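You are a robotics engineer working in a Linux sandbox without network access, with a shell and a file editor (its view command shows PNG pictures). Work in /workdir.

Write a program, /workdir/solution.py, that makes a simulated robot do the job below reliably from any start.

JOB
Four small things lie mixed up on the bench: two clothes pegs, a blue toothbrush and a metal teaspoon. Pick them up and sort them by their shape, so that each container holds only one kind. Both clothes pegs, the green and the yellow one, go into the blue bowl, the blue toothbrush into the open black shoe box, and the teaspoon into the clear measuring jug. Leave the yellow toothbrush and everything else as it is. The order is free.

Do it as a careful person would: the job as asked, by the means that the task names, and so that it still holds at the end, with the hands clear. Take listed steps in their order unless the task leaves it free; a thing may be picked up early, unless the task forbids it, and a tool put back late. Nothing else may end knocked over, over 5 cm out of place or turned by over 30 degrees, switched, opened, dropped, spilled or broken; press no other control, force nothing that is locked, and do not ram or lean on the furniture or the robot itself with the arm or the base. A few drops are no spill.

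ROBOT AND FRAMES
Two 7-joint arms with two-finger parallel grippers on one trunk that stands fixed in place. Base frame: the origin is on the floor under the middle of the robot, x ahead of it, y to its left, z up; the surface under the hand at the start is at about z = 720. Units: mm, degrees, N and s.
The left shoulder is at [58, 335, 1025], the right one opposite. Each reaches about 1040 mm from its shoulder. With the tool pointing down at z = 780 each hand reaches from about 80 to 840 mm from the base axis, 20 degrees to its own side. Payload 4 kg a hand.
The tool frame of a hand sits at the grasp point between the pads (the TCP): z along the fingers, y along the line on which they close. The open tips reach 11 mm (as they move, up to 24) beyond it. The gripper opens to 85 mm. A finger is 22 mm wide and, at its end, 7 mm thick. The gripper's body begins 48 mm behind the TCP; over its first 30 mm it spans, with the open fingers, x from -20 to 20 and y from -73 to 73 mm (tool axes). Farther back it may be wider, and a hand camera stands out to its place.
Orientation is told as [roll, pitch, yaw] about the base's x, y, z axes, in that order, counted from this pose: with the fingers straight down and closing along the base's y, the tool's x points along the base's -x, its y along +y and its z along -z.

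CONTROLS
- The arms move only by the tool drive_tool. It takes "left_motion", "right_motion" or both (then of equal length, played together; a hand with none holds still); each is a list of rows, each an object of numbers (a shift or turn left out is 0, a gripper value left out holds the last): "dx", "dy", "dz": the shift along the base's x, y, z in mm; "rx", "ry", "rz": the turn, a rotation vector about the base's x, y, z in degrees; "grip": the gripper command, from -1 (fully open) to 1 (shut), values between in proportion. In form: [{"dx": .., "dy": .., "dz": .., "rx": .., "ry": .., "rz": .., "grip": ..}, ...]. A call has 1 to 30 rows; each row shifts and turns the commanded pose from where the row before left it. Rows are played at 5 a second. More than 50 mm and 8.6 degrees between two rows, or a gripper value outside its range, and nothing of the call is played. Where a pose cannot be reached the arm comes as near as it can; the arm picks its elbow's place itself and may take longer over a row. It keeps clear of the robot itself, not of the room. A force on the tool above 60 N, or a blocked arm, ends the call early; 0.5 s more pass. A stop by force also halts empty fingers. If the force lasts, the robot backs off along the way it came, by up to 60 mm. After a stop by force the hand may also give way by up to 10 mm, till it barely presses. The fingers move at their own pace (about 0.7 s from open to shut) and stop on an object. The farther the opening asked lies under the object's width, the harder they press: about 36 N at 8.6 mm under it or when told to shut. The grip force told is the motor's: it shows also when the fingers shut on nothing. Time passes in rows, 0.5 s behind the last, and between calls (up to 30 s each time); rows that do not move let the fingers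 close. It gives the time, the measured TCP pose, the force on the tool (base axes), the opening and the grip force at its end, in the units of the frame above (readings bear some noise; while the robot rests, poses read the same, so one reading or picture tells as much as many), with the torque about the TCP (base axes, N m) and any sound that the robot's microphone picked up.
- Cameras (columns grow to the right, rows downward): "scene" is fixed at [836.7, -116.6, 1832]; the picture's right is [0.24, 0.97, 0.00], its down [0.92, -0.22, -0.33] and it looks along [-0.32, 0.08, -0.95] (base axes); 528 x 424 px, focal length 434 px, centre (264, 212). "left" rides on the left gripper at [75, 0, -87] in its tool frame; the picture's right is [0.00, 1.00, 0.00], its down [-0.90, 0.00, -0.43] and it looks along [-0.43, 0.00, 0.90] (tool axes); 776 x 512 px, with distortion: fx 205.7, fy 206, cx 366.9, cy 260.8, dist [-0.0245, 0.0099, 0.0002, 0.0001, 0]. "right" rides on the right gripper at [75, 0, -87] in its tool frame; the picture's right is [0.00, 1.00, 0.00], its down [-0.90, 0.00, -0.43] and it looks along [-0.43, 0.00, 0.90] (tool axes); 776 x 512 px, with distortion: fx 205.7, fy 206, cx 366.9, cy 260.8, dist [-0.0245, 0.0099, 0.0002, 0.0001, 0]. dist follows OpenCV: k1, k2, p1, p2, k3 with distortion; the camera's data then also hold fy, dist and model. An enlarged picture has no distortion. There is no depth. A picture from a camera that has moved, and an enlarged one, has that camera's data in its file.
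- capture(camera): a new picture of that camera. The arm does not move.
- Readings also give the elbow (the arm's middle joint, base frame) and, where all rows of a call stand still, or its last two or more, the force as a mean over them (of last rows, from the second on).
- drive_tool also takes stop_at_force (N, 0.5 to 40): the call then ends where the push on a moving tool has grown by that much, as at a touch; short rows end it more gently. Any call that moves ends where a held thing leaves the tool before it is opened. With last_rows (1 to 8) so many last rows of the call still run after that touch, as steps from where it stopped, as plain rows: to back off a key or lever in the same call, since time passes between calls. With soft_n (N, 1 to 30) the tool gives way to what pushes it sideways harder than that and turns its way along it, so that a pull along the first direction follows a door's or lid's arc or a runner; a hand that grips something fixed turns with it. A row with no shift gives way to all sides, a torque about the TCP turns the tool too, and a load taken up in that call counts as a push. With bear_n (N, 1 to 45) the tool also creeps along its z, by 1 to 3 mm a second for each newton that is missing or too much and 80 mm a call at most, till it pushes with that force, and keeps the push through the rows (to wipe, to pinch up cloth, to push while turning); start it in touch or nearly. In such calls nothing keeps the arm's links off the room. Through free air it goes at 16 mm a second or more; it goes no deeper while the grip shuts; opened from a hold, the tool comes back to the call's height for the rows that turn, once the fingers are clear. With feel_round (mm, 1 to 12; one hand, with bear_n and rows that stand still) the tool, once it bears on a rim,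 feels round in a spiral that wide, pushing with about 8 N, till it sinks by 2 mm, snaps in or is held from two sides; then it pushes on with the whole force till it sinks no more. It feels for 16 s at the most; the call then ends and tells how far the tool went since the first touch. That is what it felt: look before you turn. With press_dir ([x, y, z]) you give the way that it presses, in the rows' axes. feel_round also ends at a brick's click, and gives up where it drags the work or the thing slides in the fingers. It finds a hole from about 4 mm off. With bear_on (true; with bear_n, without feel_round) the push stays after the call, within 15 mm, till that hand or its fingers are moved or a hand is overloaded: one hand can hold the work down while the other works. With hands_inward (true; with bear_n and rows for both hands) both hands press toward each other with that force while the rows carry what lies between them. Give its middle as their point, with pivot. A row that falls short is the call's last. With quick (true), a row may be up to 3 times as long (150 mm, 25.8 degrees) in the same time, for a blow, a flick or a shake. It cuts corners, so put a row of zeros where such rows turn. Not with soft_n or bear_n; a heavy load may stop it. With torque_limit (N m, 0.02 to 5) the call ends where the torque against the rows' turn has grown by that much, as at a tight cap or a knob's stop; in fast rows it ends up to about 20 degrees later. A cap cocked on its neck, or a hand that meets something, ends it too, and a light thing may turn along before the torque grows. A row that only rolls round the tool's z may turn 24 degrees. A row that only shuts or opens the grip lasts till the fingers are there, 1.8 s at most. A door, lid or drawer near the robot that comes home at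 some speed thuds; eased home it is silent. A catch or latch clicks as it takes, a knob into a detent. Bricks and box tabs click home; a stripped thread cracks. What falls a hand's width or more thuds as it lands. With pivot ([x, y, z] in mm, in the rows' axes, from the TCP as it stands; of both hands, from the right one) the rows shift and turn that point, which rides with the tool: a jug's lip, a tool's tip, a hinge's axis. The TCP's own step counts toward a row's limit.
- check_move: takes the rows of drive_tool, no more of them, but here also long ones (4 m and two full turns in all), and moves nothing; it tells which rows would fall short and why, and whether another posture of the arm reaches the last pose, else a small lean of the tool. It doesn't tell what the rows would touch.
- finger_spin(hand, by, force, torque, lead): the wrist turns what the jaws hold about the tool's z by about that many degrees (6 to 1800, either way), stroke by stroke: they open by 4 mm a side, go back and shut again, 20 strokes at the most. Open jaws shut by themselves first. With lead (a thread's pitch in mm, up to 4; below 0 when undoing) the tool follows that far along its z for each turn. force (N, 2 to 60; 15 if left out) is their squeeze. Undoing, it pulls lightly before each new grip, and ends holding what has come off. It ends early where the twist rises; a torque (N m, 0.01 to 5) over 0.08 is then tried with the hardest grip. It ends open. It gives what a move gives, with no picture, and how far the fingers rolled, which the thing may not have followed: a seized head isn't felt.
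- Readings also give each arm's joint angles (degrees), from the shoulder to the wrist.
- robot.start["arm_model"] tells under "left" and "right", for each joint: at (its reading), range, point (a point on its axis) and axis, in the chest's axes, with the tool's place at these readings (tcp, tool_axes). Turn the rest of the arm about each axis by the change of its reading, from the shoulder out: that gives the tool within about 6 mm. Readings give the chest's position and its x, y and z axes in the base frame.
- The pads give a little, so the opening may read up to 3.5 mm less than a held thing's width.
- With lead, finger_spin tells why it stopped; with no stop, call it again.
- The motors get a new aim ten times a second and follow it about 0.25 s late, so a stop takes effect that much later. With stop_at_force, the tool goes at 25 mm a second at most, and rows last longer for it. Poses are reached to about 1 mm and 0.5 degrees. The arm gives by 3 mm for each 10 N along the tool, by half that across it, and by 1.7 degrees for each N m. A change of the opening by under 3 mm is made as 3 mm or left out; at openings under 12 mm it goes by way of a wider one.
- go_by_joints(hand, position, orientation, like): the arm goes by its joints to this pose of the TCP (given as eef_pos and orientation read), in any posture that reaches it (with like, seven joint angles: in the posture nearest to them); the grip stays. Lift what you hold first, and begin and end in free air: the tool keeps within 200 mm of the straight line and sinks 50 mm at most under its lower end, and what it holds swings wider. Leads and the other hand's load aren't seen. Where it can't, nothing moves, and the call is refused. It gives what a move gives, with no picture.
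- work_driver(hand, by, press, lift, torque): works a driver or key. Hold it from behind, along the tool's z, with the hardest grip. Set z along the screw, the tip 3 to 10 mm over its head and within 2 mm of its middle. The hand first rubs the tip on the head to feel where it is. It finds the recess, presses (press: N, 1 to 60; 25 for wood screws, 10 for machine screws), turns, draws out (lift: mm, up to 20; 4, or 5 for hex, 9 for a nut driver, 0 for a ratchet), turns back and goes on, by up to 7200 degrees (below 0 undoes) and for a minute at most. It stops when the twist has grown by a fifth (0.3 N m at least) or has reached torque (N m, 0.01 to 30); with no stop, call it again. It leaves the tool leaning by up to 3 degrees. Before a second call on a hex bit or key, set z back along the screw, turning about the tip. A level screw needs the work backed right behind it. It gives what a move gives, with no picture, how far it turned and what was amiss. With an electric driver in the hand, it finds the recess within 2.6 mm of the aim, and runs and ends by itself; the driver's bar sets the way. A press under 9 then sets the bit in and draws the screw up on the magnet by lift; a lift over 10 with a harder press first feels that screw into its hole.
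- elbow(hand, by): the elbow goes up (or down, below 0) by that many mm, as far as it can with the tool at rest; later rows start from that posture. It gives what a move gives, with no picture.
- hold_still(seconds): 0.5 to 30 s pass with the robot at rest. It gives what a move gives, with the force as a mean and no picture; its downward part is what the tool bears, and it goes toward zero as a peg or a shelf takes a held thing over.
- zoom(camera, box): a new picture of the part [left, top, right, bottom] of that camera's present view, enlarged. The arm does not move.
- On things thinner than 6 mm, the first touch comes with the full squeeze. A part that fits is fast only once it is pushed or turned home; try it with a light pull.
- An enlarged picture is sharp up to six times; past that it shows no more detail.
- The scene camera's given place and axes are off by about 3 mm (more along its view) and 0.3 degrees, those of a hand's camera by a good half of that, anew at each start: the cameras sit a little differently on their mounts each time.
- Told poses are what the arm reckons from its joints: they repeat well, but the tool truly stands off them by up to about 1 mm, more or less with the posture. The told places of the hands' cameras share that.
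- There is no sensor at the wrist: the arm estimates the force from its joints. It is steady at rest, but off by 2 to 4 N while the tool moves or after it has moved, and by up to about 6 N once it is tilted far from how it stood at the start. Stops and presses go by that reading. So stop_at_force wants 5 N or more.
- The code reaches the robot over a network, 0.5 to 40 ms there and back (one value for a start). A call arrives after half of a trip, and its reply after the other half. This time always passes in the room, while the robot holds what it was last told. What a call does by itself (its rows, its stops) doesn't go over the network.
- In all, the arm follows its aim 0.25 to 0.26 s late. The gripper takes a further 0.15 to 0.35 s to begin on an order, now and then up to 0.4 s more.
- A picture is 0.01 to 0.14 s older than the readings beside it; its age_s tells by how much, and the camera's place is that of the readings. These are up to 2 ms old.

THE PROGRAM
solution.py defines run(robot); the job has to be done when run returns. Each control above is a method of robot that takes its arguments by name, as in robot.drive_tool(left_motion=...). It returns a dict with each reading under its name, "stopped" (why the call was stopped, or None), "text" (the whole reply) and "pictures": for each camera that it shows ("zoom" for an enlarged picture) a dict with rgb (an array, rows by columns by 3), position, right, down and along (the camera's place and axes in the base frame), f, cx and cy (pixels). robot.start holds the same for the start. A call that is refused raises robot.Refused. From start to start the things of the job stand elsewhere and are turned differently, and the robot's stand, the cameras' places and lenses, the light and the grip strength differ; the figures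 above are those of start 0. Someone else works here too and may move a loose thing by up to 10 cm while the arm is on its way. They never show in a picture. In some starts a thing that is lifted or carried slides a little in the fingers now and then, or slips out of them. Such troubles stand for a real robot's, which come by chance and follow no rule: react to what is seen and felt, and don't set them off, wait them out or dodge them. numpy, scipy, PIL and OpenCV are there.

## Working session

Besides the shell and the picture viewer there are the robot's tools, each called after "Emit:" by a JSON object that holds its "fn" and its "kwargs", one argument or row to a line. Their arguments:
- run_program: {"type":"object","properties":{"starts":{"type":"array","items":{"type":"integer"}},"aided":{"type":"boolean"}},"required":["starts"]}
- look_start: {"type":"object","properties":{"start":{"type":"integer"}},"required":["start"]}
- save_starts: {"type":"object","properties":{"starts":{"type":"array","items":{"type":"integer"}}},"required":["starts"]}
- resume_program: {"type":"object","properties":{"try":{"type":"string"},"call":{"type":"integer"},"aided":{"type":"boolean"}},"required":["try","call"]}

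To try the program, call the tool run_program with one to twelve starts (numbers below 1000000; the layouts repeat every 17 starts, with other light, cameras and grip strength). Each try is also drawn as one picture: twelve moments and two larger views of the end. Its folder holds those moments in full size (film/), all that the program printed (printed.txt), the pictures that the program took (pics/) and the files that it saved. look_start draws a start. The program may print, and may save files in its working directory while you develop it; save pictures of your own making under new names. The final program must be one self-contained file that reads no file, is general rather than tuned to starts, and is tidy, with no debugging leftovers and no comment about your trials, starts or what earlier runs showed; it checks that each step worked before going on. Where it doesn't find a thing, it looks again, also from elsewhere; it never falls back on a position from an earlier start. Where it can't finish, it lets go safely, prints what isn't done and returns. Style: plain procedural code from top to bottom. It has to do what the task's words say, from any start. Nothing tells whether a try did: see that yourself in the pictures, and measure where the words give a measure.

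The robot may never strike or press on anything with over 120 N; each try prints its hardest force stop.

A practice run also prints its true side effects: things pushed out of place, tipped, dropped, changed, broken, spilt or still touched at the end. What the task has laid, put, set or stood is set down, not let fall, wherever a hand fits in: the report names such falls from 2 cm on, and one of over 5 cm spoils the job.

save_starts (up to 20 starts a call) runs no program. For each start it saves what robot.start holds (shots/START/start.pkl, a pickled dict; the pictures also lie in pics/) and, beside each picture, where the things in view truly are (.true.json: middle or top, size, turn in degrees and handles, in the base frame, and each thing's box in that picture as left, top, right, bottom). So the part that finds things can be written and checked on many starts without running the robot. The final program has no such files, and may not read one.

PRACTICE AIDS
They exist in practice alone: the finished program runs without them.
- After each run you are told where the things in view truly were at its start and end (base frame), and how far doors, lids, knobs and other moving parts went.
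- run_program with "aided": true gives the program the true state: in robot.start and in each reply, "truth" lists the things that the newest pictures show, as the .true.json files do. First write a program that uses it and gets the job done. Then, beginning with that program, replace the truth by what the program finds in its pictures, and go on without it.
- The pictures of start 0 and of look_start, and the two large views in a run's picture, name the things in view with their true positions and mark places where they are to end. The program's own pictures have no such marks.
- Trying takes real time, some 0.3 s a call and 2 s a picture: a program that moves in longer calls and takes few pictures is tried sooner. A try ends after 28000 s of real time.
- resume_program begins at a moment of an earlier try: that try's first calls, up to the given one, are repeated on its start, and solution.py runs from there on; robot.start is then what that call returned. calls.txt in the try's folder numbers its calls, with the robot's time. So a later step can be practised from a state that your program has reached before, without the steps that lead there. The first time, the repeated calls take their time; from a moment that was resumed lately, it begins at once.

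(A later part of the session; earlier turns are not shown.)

```bash
cd /workdir && sed -n 1,620p solution.py
```

```text
"""Sort two clothes pegs, a toothbrush and a teaspoon into the bowl, the shoe box and the jug.

The scene camera finds the containers and the things, and a hand's camera finds each anew from close by.
Each thing is picked up, lowered into its container and then looked for in it; one that is moved or lost
on the way gets another go.

Units are mm, degrees and N, in the base frame. A place is (x, y, heading) on the bench. The dict called
cell holds the robot, its last reply and all that has been found and tried so far.
"""
import cv2
import numpy as np
from scipy import ndimage
from scipy.spatial.transform import Rotation

BENCH = 720.0
AREA_LOW, AREA_HIGH = np.array([180.0, -720.0]), np.array([960.0, 660.0])
UP = np.array([0.0, 0.0, 1.0])
TOOL_DOWN = np.diag([-1.0, 1.0, -1.0])
SIDE = {'left': 1, 'right': -1}
SHOULDER = {'left': np.array([58.0, 335.0]), 'right': np.array([58.0, -335.0])}
PARK = {'left': [300, 430, 1130, 65], 'right': [300, -430, 1130, -65]}
LENS = np.array([75.0, 0.0, -87.0])
SHOULDER_Z, UPPER_ARM, FOREARM, WRIST = 1025.0, 420.0, 314.0, 310.0
CRUISE = BENCH + 210
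# The hands stay around this point, as tall things may stand farther out.
MIDDLE = np.array([450.0, 0.0])
# Where the hands' cameras look in a search; x counts from the bench's front edge.
SEARCH_SPOTS = np.array([(110, -460), (90, -230), (310, -250), (310, -40), (90, 0),
                         (90, 210), (310, 170), (310, 380), (90, 420)])
MOST_GOES, MOST_SEARCHES = 16, 2

GOAL = {'green peg': 'bowl', 'yellow peg': 'bowl', 'toothbrush': 'box', 'teaspoon': 'jug'}
LENGTH = {'green peg': 72.0, 'yellow peg': 72.0, 'toothbrush': 179.0, 'teaspoon': 140.0}
WIDTH = {'green peg': 17.0, 'yellow peg': 17.0, 'toothbrush': 14.0, 'teaspoon': 9.0}

RIM = {'bowl': 84.0, 'box': 116.0, 'jug': 145.0, 'rack': 128.0}
HALF = {'box': np.array([155.5, 95.5]), 'rack': np.array([153.0, 128.0])}
# Outer radius of the round containers at some heights over the bench.
PROFILE = {'bowl': np.array([[4, 47], [12, 55], [20, 61], [30, 67], [45, 74], [60, 79], [84, 85.0]]),
           'jug': np.array([[4, 50], [145, 60.0]])}
OUTER = {'bowl': 85.0, 'jug': 98.0}
WALL = {'bowl': 5.0, 'box': 4.0, 'jug': 3.0}
FLOOR = {None: 0.0, 'bowl': 4.0, 'box': 4.0, 'jug': 4.0, 'rack': 0.0}


def heading(degrees):
    return np.stack([np.cos(np.radians(degrees)), np.sin(np.radians(degrees))], -1)


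def bearing(vector):
    return np.degrees(np.arctan2(vector[1], vector[0]))


def spread(places, points):
    """Bench coordinates of a thing's own points (along, across), for one place or many."""
    places = np.asarray(places, float)[..., None, :]
    along = heading(places[..., 2])
    return places[..., :2] + points[:, :1] * along + points[:, 1:2] * along[..., ::-1] * [-1, 1]


def unspread(place, xy):
    """The own coordinates (along, across) of bench points, for a thing at this place."""
    return (xy - place[:2]) @ heading(place[2] + np.array([0, 90])).T


def turned(axis, degrees):
    """Rotation matrices about the axis 'x', 'y' or 'z'."""
    vectors = np.multiply.outer(degrees, np.eye(3)['xyz'.index(axis)])
    return Rotation.from_rotvec(vectors, degrees=True).as_matrix()


def wrap(degrees, period=360):
    return (degrees + period / 2) % period - period / 2


def lattice(*axes):
    return np.stack(np.meshgrid(*axes, indexing='ij'), -1).astype(float)


def disc(radius):
    size = 2 * int(round(radius)) + 1
    return cv2.getStructuringElement(cv2.MORPH_ELLIPSE, (size, size))


# ---------------------------------------------------------------- seeing

def project(picture, points):
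    offset = points - picture['position']
    depth = np.maximum(offset @ picture['along'], 1e-3)
    x, y = offset @ picture['right'] / depth, offset @ picture['down'] / depth
    if 'dist' in picture:
        k1, k2, p1, p2, k3 = picture['dist']
        r = x * x + y * y
        x, y = x * k + 2 * p1 * x * y + p2 * (r + 2 * x * x), y * k + p1 * (r + 2 * y * y) + 2 * p2 * x * y
    return np.stack([picture['cx'] + picture['f'] * x, picture['cy'] + picture.get('fy', picture['f']) * y], -1)


def behind_fingers(rays, opening):
    """Which rays of a hand camera (tool axes) end on its own gripper."""
    depth = np.maximum(rays[..., 2], 1e-3)
    ahead, aside = -rays[..., 0] / depth, abs(rays[..., 1]) / depth
    fingers = (ahead > 0.52) & (aside < (opening / 2 + 17) / 95 + np.maximum(0, ahead - 0.65))
    gap = aside < (opening / 2 - 3) / 115
    return (fingers & ~gap) | (ahead > 1.0)


def top_view(pictures, low, high, step, tone=0.0, grip=None, arms=()):
    """Lay one camera's pictures onto the bench's plane.

    The layers are log brightness and the log ratios of green to red and to blue, each less the
    bench's own tone. grip is the tool's axes and opening, for a hand's camera; arms are points
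    along the arms, for the scene camera. What they hide counts as not seen.
    """
    cells = lattice(np.arange(low[0], high[0], step), np.arange(low[1], high[1], step), [BENCH])[:, :, 0]
    rgb, seen = np.full(cells.shape, 80, np.float32), np.zeros(cells.shape[:2], bool)
    for picture in pictures:
        pixels = np.clip(project(picture, cells), -9, 9999).astype(np.float32)
        inside = ((pixels > -0.6) & (pixels < np.array(picture['rgb'].shape[1::-1]) - 0.4)).all(-1) & ~seen
        smooth = cv2.GaussianBlur(picture['rgb'].astype(np.float32), (0, 0), 0.6)
        rgb[inside] = cv2.remap(smooth, pixels, None, cv2.INTER_LINEAR, borderMode=cv2.BORDER_REPLICATE)[inside]
        seen |= inside
    eye = pictures[0]['position']
    if grip is not None:
        seen &= ~behind_fingers((cells - eye) @ grip[0], grip[1])
    for point in arms:
        scale = (eye[2] - BENCH) / (eye[2] - point[2])
        row, column = (eye[:2] + scale * (point[:2] - eye[:2]) - low) / step
        seen = cv2.circle(seen.astype(np.uint8), (int(column), int(row)), int(68 * scale / step), 0, -1) > 0
    red, green, blue = np.moveaxis(np.log(rgb + 6), -1, 0)
    layers = np.stack([(red + green + blue) / 3, green - red, green - blue], -1) - np.float32(tone)
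    layers[~seen] = 0
    return {'eye': eye, 'low': np.asarray(low, float), 'step': step, 'seen': seen, 'cells': cells[..., :2],
            'layers': layers, 'light': layers[..., 0], 'green': layers[..., 1], 'yellow': layers[..., 2]}


def bench_tone(picture, grip):
    """The bench's colour as this camera shows it: the commonest one in front of the robot."""
    view = top_view([picture], (330, -450), (620, 450), 4.0, grip=grip)
    colours = view['layers'][view['seen']]
    tone = np.median(colours, 0)
    for _ in range(3):
        apart = np.linalg.norm((colours - tone) * [0.2, 1, 1], axis=1)
        tone = np.median(colours[apart <= np.percentile(apart, 60)], 0)
    return tone


def bench_bounds(view):
    """The bench's corners: its front and left edges are where its colour ends."""
    wood = (abs(blurred(view, view['yellow'], 2)) < 0.1) & (blurred(view, view['green'], 2) < 0.09)
    x, y = view['cells'][:, 0, 0], view['cells'][0, :, 1]
    rows = (wood.sum(1) / np.maximum(view['seen'].sum(1), 1) - 0.5)[x < 480]
    front = x[np.argmin(np.cumsum(rows))]
    strip = (x > front) & (x < front + 400)
    columns = np.where(y > 300, wood[strip].sum(0) - 0.25 * view['seen'][strip].sum(0), 1)
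    return np.array([front, AREA_LOW[1]]), np.array([AREA_HIGH[0], y[np.argmax(np.cumsum(columns))]])


def over_bench(view, bounds, margin):
    return ((view['cells'] > bounds[0] - margin) & (view['cells'] < bounds[1] + margin)).all(-1)


def to_bench(view, xy, height):
    """Where a point at this height over the bench appears in the view."""
    eye = view['eye']
    return eye[:2] + (xy - eye[:2]) * (eye[2] - BENCH) / (eye[2] - BENCH - height)


def from_bench(view, xy, height):
    eye = view['eye']
    return eye[:2] + (xy - eye[:2]) * (eye[2] - BENCH - height) / (eye[2] - BENCH)


def blurred(view, layer, sigma):
    """A smoothed layer, NaN where the view shows nothing."""
    weight = cv2.GaussianBlur(view['seen'].astype(np.float32), (0, 0), sigma / view['step'])
    total = cv2.GaussianBlur((layer * view['seen']).astype(np.float32), (0, 0), sigma / view['step'])
    return np.where(view['seen'], total / np.maximum(weight, 1e-3), np.nan)


def sample(view, layer, xy):
    index = np.moveaxis((xy - view['low']) / view['step'], -1, 0)
    return ndimage.map_coordinates(layer, index, order=1, cval=np.nan)


def mean_seen(values, least):
    """Mean of the values that were seen; it shrinks where under that share of them were."""
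    return np.nansum(values, -1) / np.maximum(np.isfinite(values).sum(-1), least * values.shape[-1])


def climb(score, place, steps):
    """Improve a place by trying its neighbours, at each (mm, degrees) step in turn."""
    for shift, turn in steps:
        near = np.arange(-2, 3)
        trials = place + lattice(near * shift, near * shift, near * turn if turn else [0]).reshape(-1, 3)
        place = trials[np.argmax(score(trials))]
    return place


def paint(view, name):
    """Mask of the colour that this thing has."""
    light, green, yellow = view['light'], view['green'], view['yellow']
    if name == 'green peg':
        return (green > 0.36) & (yellow > 0.14) & (yellow < green + 0.25)
    if name == 'yellow peg':
        return (yellow > 0.52) & (light > -0.1) & (green > -0.2) & (green < 0.3)
    return (green > 0.26) & (yellow < -0.13)


def coloured(view):
    return paint(view, 'green peg') | paint(view, 'yellow peg') | paint(view, 'toothbrush')


def outline(view, name, places):
    """Points and outward normals of a container's outline in the view; of the box or rack, its rim."""
    if name in HALF:
        shares = np.linspace(-0.92, 0.92, 14)
        normals = np.repeat([[1.0, 0], [-1, 0], [0, 1], [0, -1]], len(shares), 0)
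        rim = (normals + np.tile(shares, 4)[:, None] * abs(normals[:, ::-1])) * (HALF[name] - 1.5)
        return to_bench(view, spread(places, rim), RIM[name]), spread(places * [0, 0, 1], normals)
    normals = heading(np.arange(0, 360, 7.5))
    rings = np.stack([to_bench(view, places[..., None, :2] + radius * normals, height)
                      for height, radius in PROFILE[name][[0, len(PROFILE[name]) // 2, -1]]])
    outermost = np.argmax((rings * normals).sum(-1), 0)
    return np.take_along_axis(rings, outermost[None, ..., None], 0)[0], normals


def silhouette(view, name, place, margin):
    """Mask of what a container covers in the view."""
    points = outline(view, name, place)[0]
    if name in HALF:
        corners = spread(place, lattice([-1, 1], [-1, 1]).reshape(-1, 2) * HALF[name])
        points = np.r_[corners, to_bench(view, corners, RIM[name])]
    hull = cv2.convexHull(((points - view['low']) / view['step'])[:, ::-1].round().astype(np.int32))
    mask = cv2.fillConvexPoly(np.zeros(view['seen'].shape, np.uint8), hull, 1)
    return (cv2.dilate if margin > 0 else cv2.erode)(mask, disc(abs(margin) / view['step'])) > 0


def find_fixture(view, name, low, high, known, least):
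    """The place between these corners at which a fixture's outline fits best, or None.

    One near the known place is preferred. An outline of which under the least share is seen counts for less.
    """
    if name == 'box':
        layer = np.clip(view['yellow'], 0, 0.3) / 0.3
    elif name == 'bowl':
        layer = np.clip(view['green'] - view['yellow'] - 0.3, 0, 0.6) / 0.6
    elif name == 'rack':
        wires = np.nan_to_num(blurred(view, view['green'], 1.8) - blurred(view, view['green'], 7))
        layer = cv2.morphologyEx(np.clip(wires / 0.02 - 0.7, 0, 1), cv2.MORPH_CLOSE, disc(14 / view['step']))
    else:
        layer = np.where(coloured(view), 0, np.clip(view['green'], -0.1, 0.25)) / 0.15

    def scorer(gap):
        smooth = blurred(view, layer, gap * 0.6)

        def score(places):
            points, normals = outline(view, name, places)
            drop = sample(view, smooth, points - gap * normals) - sample(view, smooth, points + gap * normals)
            return mean_seen(np.tanh(2 * drop), least)
        return score

    spots = lattice(np.arange(low[0], high[0], 12), np.arange(low[1], high[1], 12)).reshape(-1, 2)
    spots = spots[~(sample(view, blurred(view, layer, 15), to_bench(view, spots, RIM[name])) < 0.4)]
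    if not len(spots):
        return None
    turn = float(name in HALF)
    angles = [0] if name not in HALF else np.arange(0, 180, 9) if known is None else known[2] + np.arange(-36, 37, 9)
    coarse, fine = scorer(14), scorer(4)
    starts = np.concatenate([np.c_[spots, np.full(len(spots), angle)] for angle in angles])
    scores = np.concatenate([coarse(part) for part in np.array_split(starts, len(angles))])
    fits = []
    while len(fits) < 5 and len(starts):
        start = starts[np.argmax(scores)]
        place = climb(coarse, start, [(4, 2.5 * turn)])
        fits.append(climb(fine, place, [(3, 1.2 * turn), (1.2, 0.5 * turn), (0.5, 0.2 * turn)]))
        others = np.linalg.norm(starts[:, :2] - start[:2], axis=1) > 30
        starts, scores = starts[others], scores[others]
    scores = fine(np.array(fits))
    if known is not None:
        scores += 0.05 - np.minimum(np.linalg.norm((fits - known)[:, :2], axis=1) / 500, 0.1)
    return fits[np.argmax(scores)] if scores.max() > (0.4 if name == 'rack' else 0.6) else None


def is_pale(view, name, patch):
    """Whether a patch has only a tinge of the thing's colour, as wood or a reflection may have."""
    green, yellow = view['green'][patch], view['yellow'][patch]
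    if name == 'toothbrush':
        return np.percentile(green - yellow, 70) < 0.58
    return name == 'yellow peg' and np.percentile(yellow, 70) < 0.62


def find_painted(view, name, painted, allowed):
    """A peg or the toothbrush: the best long patch of its colour. The toothbrush heads for its bristles."""
    step = view['step']
    labels, count = ndimage.label(cv2.morphologyEx(painted.astype(np.uint8), cv2.MORPH_CLOSE, disc(6 / step)))
    brink = ~ndimage.binary_erosion(view['seen'], iterations=3)
    best, best_fit = None, 0
    for label in 1 + np.flatnonzero(np.bincount(labels.ravel(), minlength=count + 1)[1:] * step ** 2 > 150):
        patch = labels == label
        if is_pale(view, name, patch) or brink[patch].any() or allowed[patch].mean() < 0.7:
            continue
        points = from_bench(view, view['cells'][patch], 6)
        middle = points.mean(0)
        axes = np.linalg.svd(points - middle, full_matrices=False)[2]
        own = (points - middle) @ axes.T
        (first, near), (last, far) = np.percentile(own, [0.2, 99.8], axis=0)
        share = (last - first + step) / LENGTH[name]
        if not 0.25 < share < 1.25 or not 4 < far - near < 36:
            continue
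        if -first > last:
            axes, first, last = -axes, -last, -first
        along = first + LENGTH[name] / 2 if name == 'toothbrush' and share > 0.75 else (first + last) / 2
        if min(share, 1 / share) > best_fit:
            best_fit = min(share, 1 / share)
< truncated lines 316-355 >
...- blurred(view, np.nan_to_num(odd), 24))
    peaks = (blobs == ndimage.maximum_filter(blobs, int(14 / step))) & (blobs > 0.08) & allowed
    spots = from_bench(view, view['cells'][peaks][np.argsort(-blobs[peaks])[:80]], 10)
    if not len(spots):
        return None
    angles = np.arange(0, 360, 3.0)
    starts = np.array([np.c_[spot - 47 * heading(angles), angles] for spot in spots])
    scores = score(starts)
    starts = starts[np.arange(len(spots)), scores.argmax(1)][np.argsort(-scores.max(1))[:8]]
    fits = np.array([climb(score, start, [(2.5, 2), (1.5, 1), (0.6, 0.5)]) for start in starts])
    scores = score(fits)
    return {'place': fits[np.argmax(scores)], 'whole': scores.max() > 0.54} if scores.max() > 0.45 else None


def metal_in_jug(view, place):
    """Whether something dark or shining shows against the jug's milky inside."""
    inside = np.linalg.norm(from_bench(view, view['cells'], RIM['jug']) - place[:2], axis=-1) < 48
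    inside &= view['seen']
    if not inside.any():
        return False
    apart = (view['layers'][inside] - np.median(view['layers'][inside], 0)) / [0.55, 0.25, 0.3]
    return np.count_nonzero(np.linalg.norm(apart, axis=1) > 1) * view['step'] ** 2 > 200


def find_thing(view, name, fixtures, allowed):
    """Look for a small thing where that mask allows, but not on the fixtures that look like it."""
    apart = view['seen']
    for alike in {'toothbrush': ['bowl'], 'teaspoon': ['jug', 'rack']}.get(name, []):
        if alike in fixtures:
            apart = apart & ~silhouette(view, alike, fixtures[alike], -10 if alike == 'rack' else 9)
    if name == 'teaspoon':
        return find_spoon(view, allowed & apart)
    return find_painted(view, name, paint(view, name) & apart, allowed)


def still_there(view, name, place):
    """Whether what the view shows of a thing's middle line is covered by it, and the line beyond its ends is not."""
    marks = oddness(view) > 0.7 if name == 'teaspoon' else paint(view, name)
    marks = np.where(view['seen'], cv2.dilate(marks.astype(np.uint8), disc(5 / view['step'])), np.nan)
    half = LENGTH[name] / 2
    shares = []
    for along in (np.arange(8 - half, half - (24 if name == 'toothbrush' else 8), 2),
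                  np.outer([-1, 1], half + np.arange(16, 30, 2)).ravel()):
        values = sample(view, marks, to_bench(view, spread(place, np.c_[along, 0 * along]), 8))
        shares.append(mean_seen(values, 0.05))
    return shares[0] > 0.25 and shares[1] < 0.45


def find_clutter(view, bounds, fixtures):
    """A map of the distance to other bulky things, which show as wide grey patches."""
    step = view['step']
    grey = (blurred(view, view['green'], 1) > 0.115) & over_bench(view, bounds, -12)
    for name, place in fixtures.items():
        grey &= ~silhouette(view, name, place, 45 if name == 'jug' else 8)
    grey = cv2.morphologyEx(grey.astype(np.uint8), cv2.MORPH_OPEN, disc(18 / step))
    away = np.minimum(cv2.distanceTransform(1 - grey, cv2.DIST_L2, 3), 999) * step
    return {'low': view['low'], 'step': step, 'away': away}


# ---------------------------------------------------------------- planning

def tip_reach(opening):
    """How far the finger tips reach beyond the TCP."""
    return np.sqrt(57.5 ** 2 - (opening / 2 - 5.7) ** 2) - 33


def hand_points(opening):
    """Points on the outside of the hand and its camera, in the tool frame."""
    tip, pad = tip_reach(opening), opening / 2
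    knuckle = np.interp(opening, [30, 85], [66, 73])
    # Each cross-section is an octagon: its z, the corner on the x side, the corner on the y side.
    sections = np.array([[-200, 40, 17, 17, 40], [-103, 39, 16, 16, 39], [-85, 30, 30, 15, 42], [-72, 20, 30, 14, knuckle],
                         [tip - 46, 19.5, pad + 14, 14, pad + 30], [tip - 7, 11, pad + 7, 11, pad + 14],
                         [tip - 3, 11, pad, 11, pad + 7], [tip, 11, pad, 11, pad + 7]])
    parts = []
    for z in np.r_[sections[:, 0], np.arange(-112, tip - 10, 9)]:
        x1, y1, x2, y2 = (np.interp(z, sections[:, 0], column) for column in sections.T[1:])
        quarter = np.array([[x1, 0, z], [x1, y1 / 2, z], [x1, y1, z], [x2, y2, z], [0, y2, z]])
        parts.append(np.unique((quarter * lattice([-1, 1], [-1, 1], [1])).reshape(-1, 3), axis=0))
    for x, y, z in (((65, 95), 15, (-86, -118)), ((-62, -30), 20, (-86, -122)), ((30, 75), 46, (-138, -172))):
        parts.append(lattice(np.linspace(*x, 3), [-y, 0, y], z).reshape(-1, 3))
    return np.concatenate(parts)


def underside(name):
    """Points on a small thing as it lies, in its own frame."""
    if name == 'teaspoon':
        return np.array([[-70, 0, 0], [-25, 0, 6], [17, 0, 12], [45, 0, 0], [48, -14, 9], [48, 14, 9], [70, 0, 9.0]])
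    return lattice(np.linspace(-0.5, 0.5, 7) * LENGTH[name], [-WIDTH[name] / 2, WIDTH[name] / 2], [0]).reshape(-1, 3)


def beyond(own, half):
    """Signed distance of points from a rectangle with these half sizes."""
    over = abs(own) - half
    return np.linalg.norm(np.maximum(over, 0), axis=-1) + np.minimum(over.max(-1), 0)


def wall_distance(name, place, xy):
    """Signed distance on the bench from a fixture's rim."""
    if name in HALF:
        return beyond(unspread(place, xy), HALF[name])
    return np.linalg.norm(xy - place[:2], axis=-1) - PROFILE[name][-1, 1]


def holder(cell, xy):
    """The fixture within whose rim this point lies, or None."""
    return next((name for name, place in cell['fixtures'].items() if wall_distance(name, place, xy) < -4), None)


def room(cell, points, inside, own):
    """How much room each point has. All under a rim counts as solid, but for the container worked in."""
    xy, height = points[..., :2], points[..., 2] - BENCH

    def gap(aside, top):
        return beyond(np.maximum(np.stack([aside, height - top], -1) + 500, 0), 500)

    gaps = [np.full(height.shape, 200.0)]
    for name, place in cell['fixtures'].items():
        aside = wall_distance(name, place, xy)
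        if name in PROFILE:
            radius = aside + PROFILE[name][-1, 1]
            aside = radius - np.interp(height, *PROFILE[name].T) if name == inside else radius - OUTER[name]
        gaps.append(gap(-aside - WALL[name] if name == inside and name in WALL else aside, RIM[name]))
    for name, thing in cell['things'].items():
        if name != own:
            spot = unspread(thing['place'], xy)
            spot[..., 1] = np.maximum(abs(spot[..., 1]) - 9 * (name == 'teaspoon') * (spot[..., 0] > 22), 0)
            aside = beyond(spot, np.array([LENGTH[name], WIDTH[name]]) / 2)
            gaps.append(2 + 2 * gap(aside, 15 + FLOOR[inside]))
    # Clutter is only known roughly, so it is shunned but rules nothing out.
    away = np.nan_to_num(sample(cell['clutter'], cell['clutter']['away'], xy), nan=200)
    return np.minimum(np.min(gaps, 0), np.maximum(gap(away, 110), 5))


def in_reach(hand, positions, axes):
    """Whether the arm gets to these poses and up from them, without being folded, stretched or bent to its limit."""
    positions = np.stack([positions, np.maximum(positions, [-np.inf, -np.inf, CRUISE])])
    wrists = positions - WRIST * axes[..., 2] - np.r_[SHOULDER[hand], SHOULDER_Z]
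    span = np.linalg.norm(wrists, axis=-1)
    forearm = np.arccos(np.clip((span ** 2 + FOREARM ** 2 - UPPER_ARM ** 2) / (2 * span * FOREARM), -1, 1))
    bend = np.arccos(np.clip((wrists * axes[..., 2]).sum(-1) / span, -1, 1)) - forearm
    return ((span > 250) & (span < 724) & (np.degrees(bend) < 102)).all(0)


def wrist_roll(hand, positions, axes):
    """The yaw of tool poses, and the yaw at which the arm's last joint stands mid-range there."""
    wrists = positions - WRIST * axes[..., 2]
    yaw = np.degrees(np.arctan2(-axes[..., 1, 0] - axes[..., 0, 1], axes[..., 1, 1] - axes[..., 0, 0]))
    return yaw, bearing((wrists[..., :2] - SHOULDER[hand]).T) + SIDE[hand] * 168


def best_poses(cell, hand, positions, axes, cost, points, inside, own):
    """The cheapest few (cost, index) among poses that are in reach and leave these tool points room.

    A point's fourth number is how much less room it needs than the others.
    """
    usable = in_reach(hand, positions, axes)
    cost = cost + np.maximum(abs(wrap(np.subtract(*wrist_roll(hand, positions, axes)))) - 120, 0) / 30
    order = np.array([index for index in np.argsort(cost) if usable[index] and np.isfinite(cost[index])], int)
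    best = []
    for first in range(0, len(order), 150):
        part = order[first:first + 150]
        if len(best) == 8 and cost[part[0]] > best[-1][0]:
            break
        placed = positions[part, None] + points[:, :3] @ axes[part].transpose(0, 2, 1)
        least = (room(cell, placed, inside, own) + points[:, 3]).min(1)
        total = cost[part] + np.maximum(18 - least, 0) ** 2 / 25
        best = sorted(best + list(zip(total[least > 3], part[least > 3])))[:8]
    return best


def plan_grasps(cell, hand, name):
    """Ways to take a thing with this hand, best first."""
    place = cell['things'][name]['place']
    inside = holder(cell, place[:2])
    # The spoon is taken near its handle's end with the hand leaning that way, so that it can hang into the jug.
    if name == 'teaspoon':
        offsets, offset_cost, liked_pitch = [-26, -34, -17, -6], [0, 0, 1, 2.4], -40
    elif name == 'toothbrush':
        offsets, offset_cost, liked_pitch = [0, -15, 15, -35, 30, -55], [0, 0.3, 0.5, 1.2, 1.5, 3], 0
    else:
        offsets, offset_cost, liked_pitch = [0, 10, -10], [0, 1.5, 1.5], 0
    needs = np.outer([5, 45, 110], turned('y', liked_pitch) @ UP) + [offsets[0], 0, 0]
    styles = [(0, WIDTH[name], WIDTH[name] + 26, 0), (0, WIDTH[name], WIDTH[name] + 14, 0.8)]
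    if 'peg' in name:
        styles.append((90, LENGTH[name], 85, 4))
    grasps = []
    for across, width, opening, style_cost in styles:
        choices = lattice([0] if across else range(len(offsets)), [0, -15, 15], [0, -8, 8, -16, 16],
                          [0, -12, 12, -22, 22, -32, 32, -40, 40], [0, 180]).reshape(-1, 5)
        choice, twist, roll, pitch, flip = choices.T
        offset = np.take(offsets, choice.astype(int))
        tilt = turned('y', pitch) @ turned('z', flip) @ TOOL_DOWN
        own_axes = turned('z', across + twist) @ turned('x', roll) @ tilt
        points = hand_points(opening)
        lowest = (own_axes[:, 2] @ points.T).min(1)
        closing = (tip_reach(width) - tip_reach(opening)) * -own_axes[:, 2, 2]
        own = np.c_[offset, 0 * offset, 0 * offset] - tip_reach(width) * own_axes[..., 2]
        own[:, 2] = closing + 0.3 - lowest

        # Both pads have to reach well down the thing's sides.
        corners = lattice([-width / 2, width / 2], [-11, 11], [tip_reach(width)])[:, :, 0, [1, 0, 2]]
        pads = own[:, None, None] + np.einsum('nij,pcj->npci', own_axes, corners)
        bite = (top_of(name, pads[..., 0]) - pads[..., 2]).max(2).min(1)

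        camera_low = own[:, 2] + own_axes[:, 2] @ LENS < 75
        astray = abs(pitch - liked_pitch)
        pitch_cost = np.where(astray < 10, astray, abs(pitch) + 1.5 * abs(liked_pitch)) / 15
        cost = (style_cost + np.take(offset_cost, choice.astype(int)) + pitch_cost + 1.5 * camera_low
                + (roll / 8) ** 2 + 1.5 * (twist / 15) ** 2 + np.maximum(6 - bite, 0))
        cost[(bite < 4) | ((twist != 0) & bool(across))] = np.inf
        axes = turned('z', place[2]) @ own_axes
        positions = own @ turned('z', place[2]).T + np.r_[place[:2], BENCH + FLOOR[inside]]
        for total, k in best_poses(cell, hand, positions, axes, cost, np.c_[points, np.zeros(len(points))], inside, name):
            square = turned('z', across) @ tilt[k]
            seat = np.r_[offset[k] - tip_reach(width) * square[0, 2], -tip_reach(width) * square[1, 2], own[k, 2]]
            grasps.append({'cost': total, 'position': positions[k], 'axes': axes[k], 'opening': opening,
                           'width': width, 'closing': closing[k], 'tilt': tilt[k], 'centre': -seat @ square,
                           'shape': (underside(name) - seat) @ square, 'needs': (needs - seat) @ square,
                           'early touches': 0, 'hang': 0.0})
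    return sorted(grasps, key=lambda grasp: grasp['cost'])[:8]


def top_of(name, along):
    """How high a small thing's top lies over the bench, at these points along it."""
    if name == 'teaspoon':
        return np.interp(along, [-70, -50, 17, 45, 70], [1.5, 4.3, 14, 4, 9])
    return np.full(np.shape(along), 10.0)


def plan_drags(cell, hand, name):
    """Poses with the shut fingers on a hemmed-in thing, best first, each with the shift that draws it clear."""
    place = cell['things'][name]['place']
    inside = holder(cell, place[:2])
    floor = BENCH + FLOOR[inside]
    offset, yaw, lean, edge = lattice(np.arange(-2, 3) * LENGTH[name] / 6, np.arange(0, 360, 15),
                                      [0, -22, 22, -30, 30], [19, 15, 11]).reshape(-1, 4).T
    axes = turned('z', yaw) @ turned('y', lean) @ TOOL_DOWN
    # A leaning tip sets its lower edge down just behind the thing's crest, or into the spoon's scoop.
    tips = np.c_[-edge * np.sign(lean), 0 * lean, np.full(len(lean), tip_reach(0))]
    contacts = np.c_[spread(place, np.c_[offset, 0 * offset]), floor + top_of(name, offset)]
    positions = contacts - np.einsum('nij,nj->ni', axes, tips)
    scoop = (name == 'teaspoon') & (offset > 40)
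    cost = np.where(scoop, 0, abs(offset) / 30) + abs(lean) / 30 + abs(edge - np.where(scoop, 11, 17)) / 4
    cost += 4 * ((name == 'teaspoon') & ~scoop & (lean != 0) & (edge < 15))
    for pressed in cell['pressed']:
        cost += 3 * (np.linalg.norm(contacts[:, :2] - pressed, axis=1) < 12)
    points = hand_points(0)

    body = np.c_[spread(place, underside(name)[:, :2]), np.full(len(underside(name)), floor + 5)]
    shifts = np.multiply.outer([30, 50, 75], np.c_[heading(np.arange(0, 360, 15)), np.zeros(24)]).reshape(-1, 3)
    ways = np.multiply.outer(np.linspace(0, 1, 6), shifts)[:, :, None]
    gaps = room(cell, body + ways, inside, name).min(-1)
    gain = np.minimum(gaps[-1], 80) + 5 * (gaps.min(0) - gaps[0]) - np.linalg.norm(shifts, axis=1) / 10
    gain[body[:, 0].min() + shifts[:, 0] < cell['bounds'][0][0] + 25] = -np.inf
    drags = []
    for total, k in best_poses(cell, hand, positions, axes, cost, np.c_[points, np.zeros(len(points))], inside, name):
        free = room(cell, positions[k] + points @ axes[k].T + ways, inside, name).min((0, 2)) > 3
        free &= in_reach(hand, positions[k] + shifts, axes[k])
        # A leaning tip only draws toward the side to which the hand leans.
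        free &= shifts @ -axes[k, :, 2] > 0.5 * np.linalg.norm(shifts, axis=1) * np.sin(np.radians(abs(lean[k]))) - 1
        if free.any():
            drags.append({'cost': total, 'position': positions[k], 'axes': axes[k], 'contact': contacts[k, :2],
                          'shift': shifts[np.argmax(np.where(free, gain, -np.inf))]})
    return drags
```

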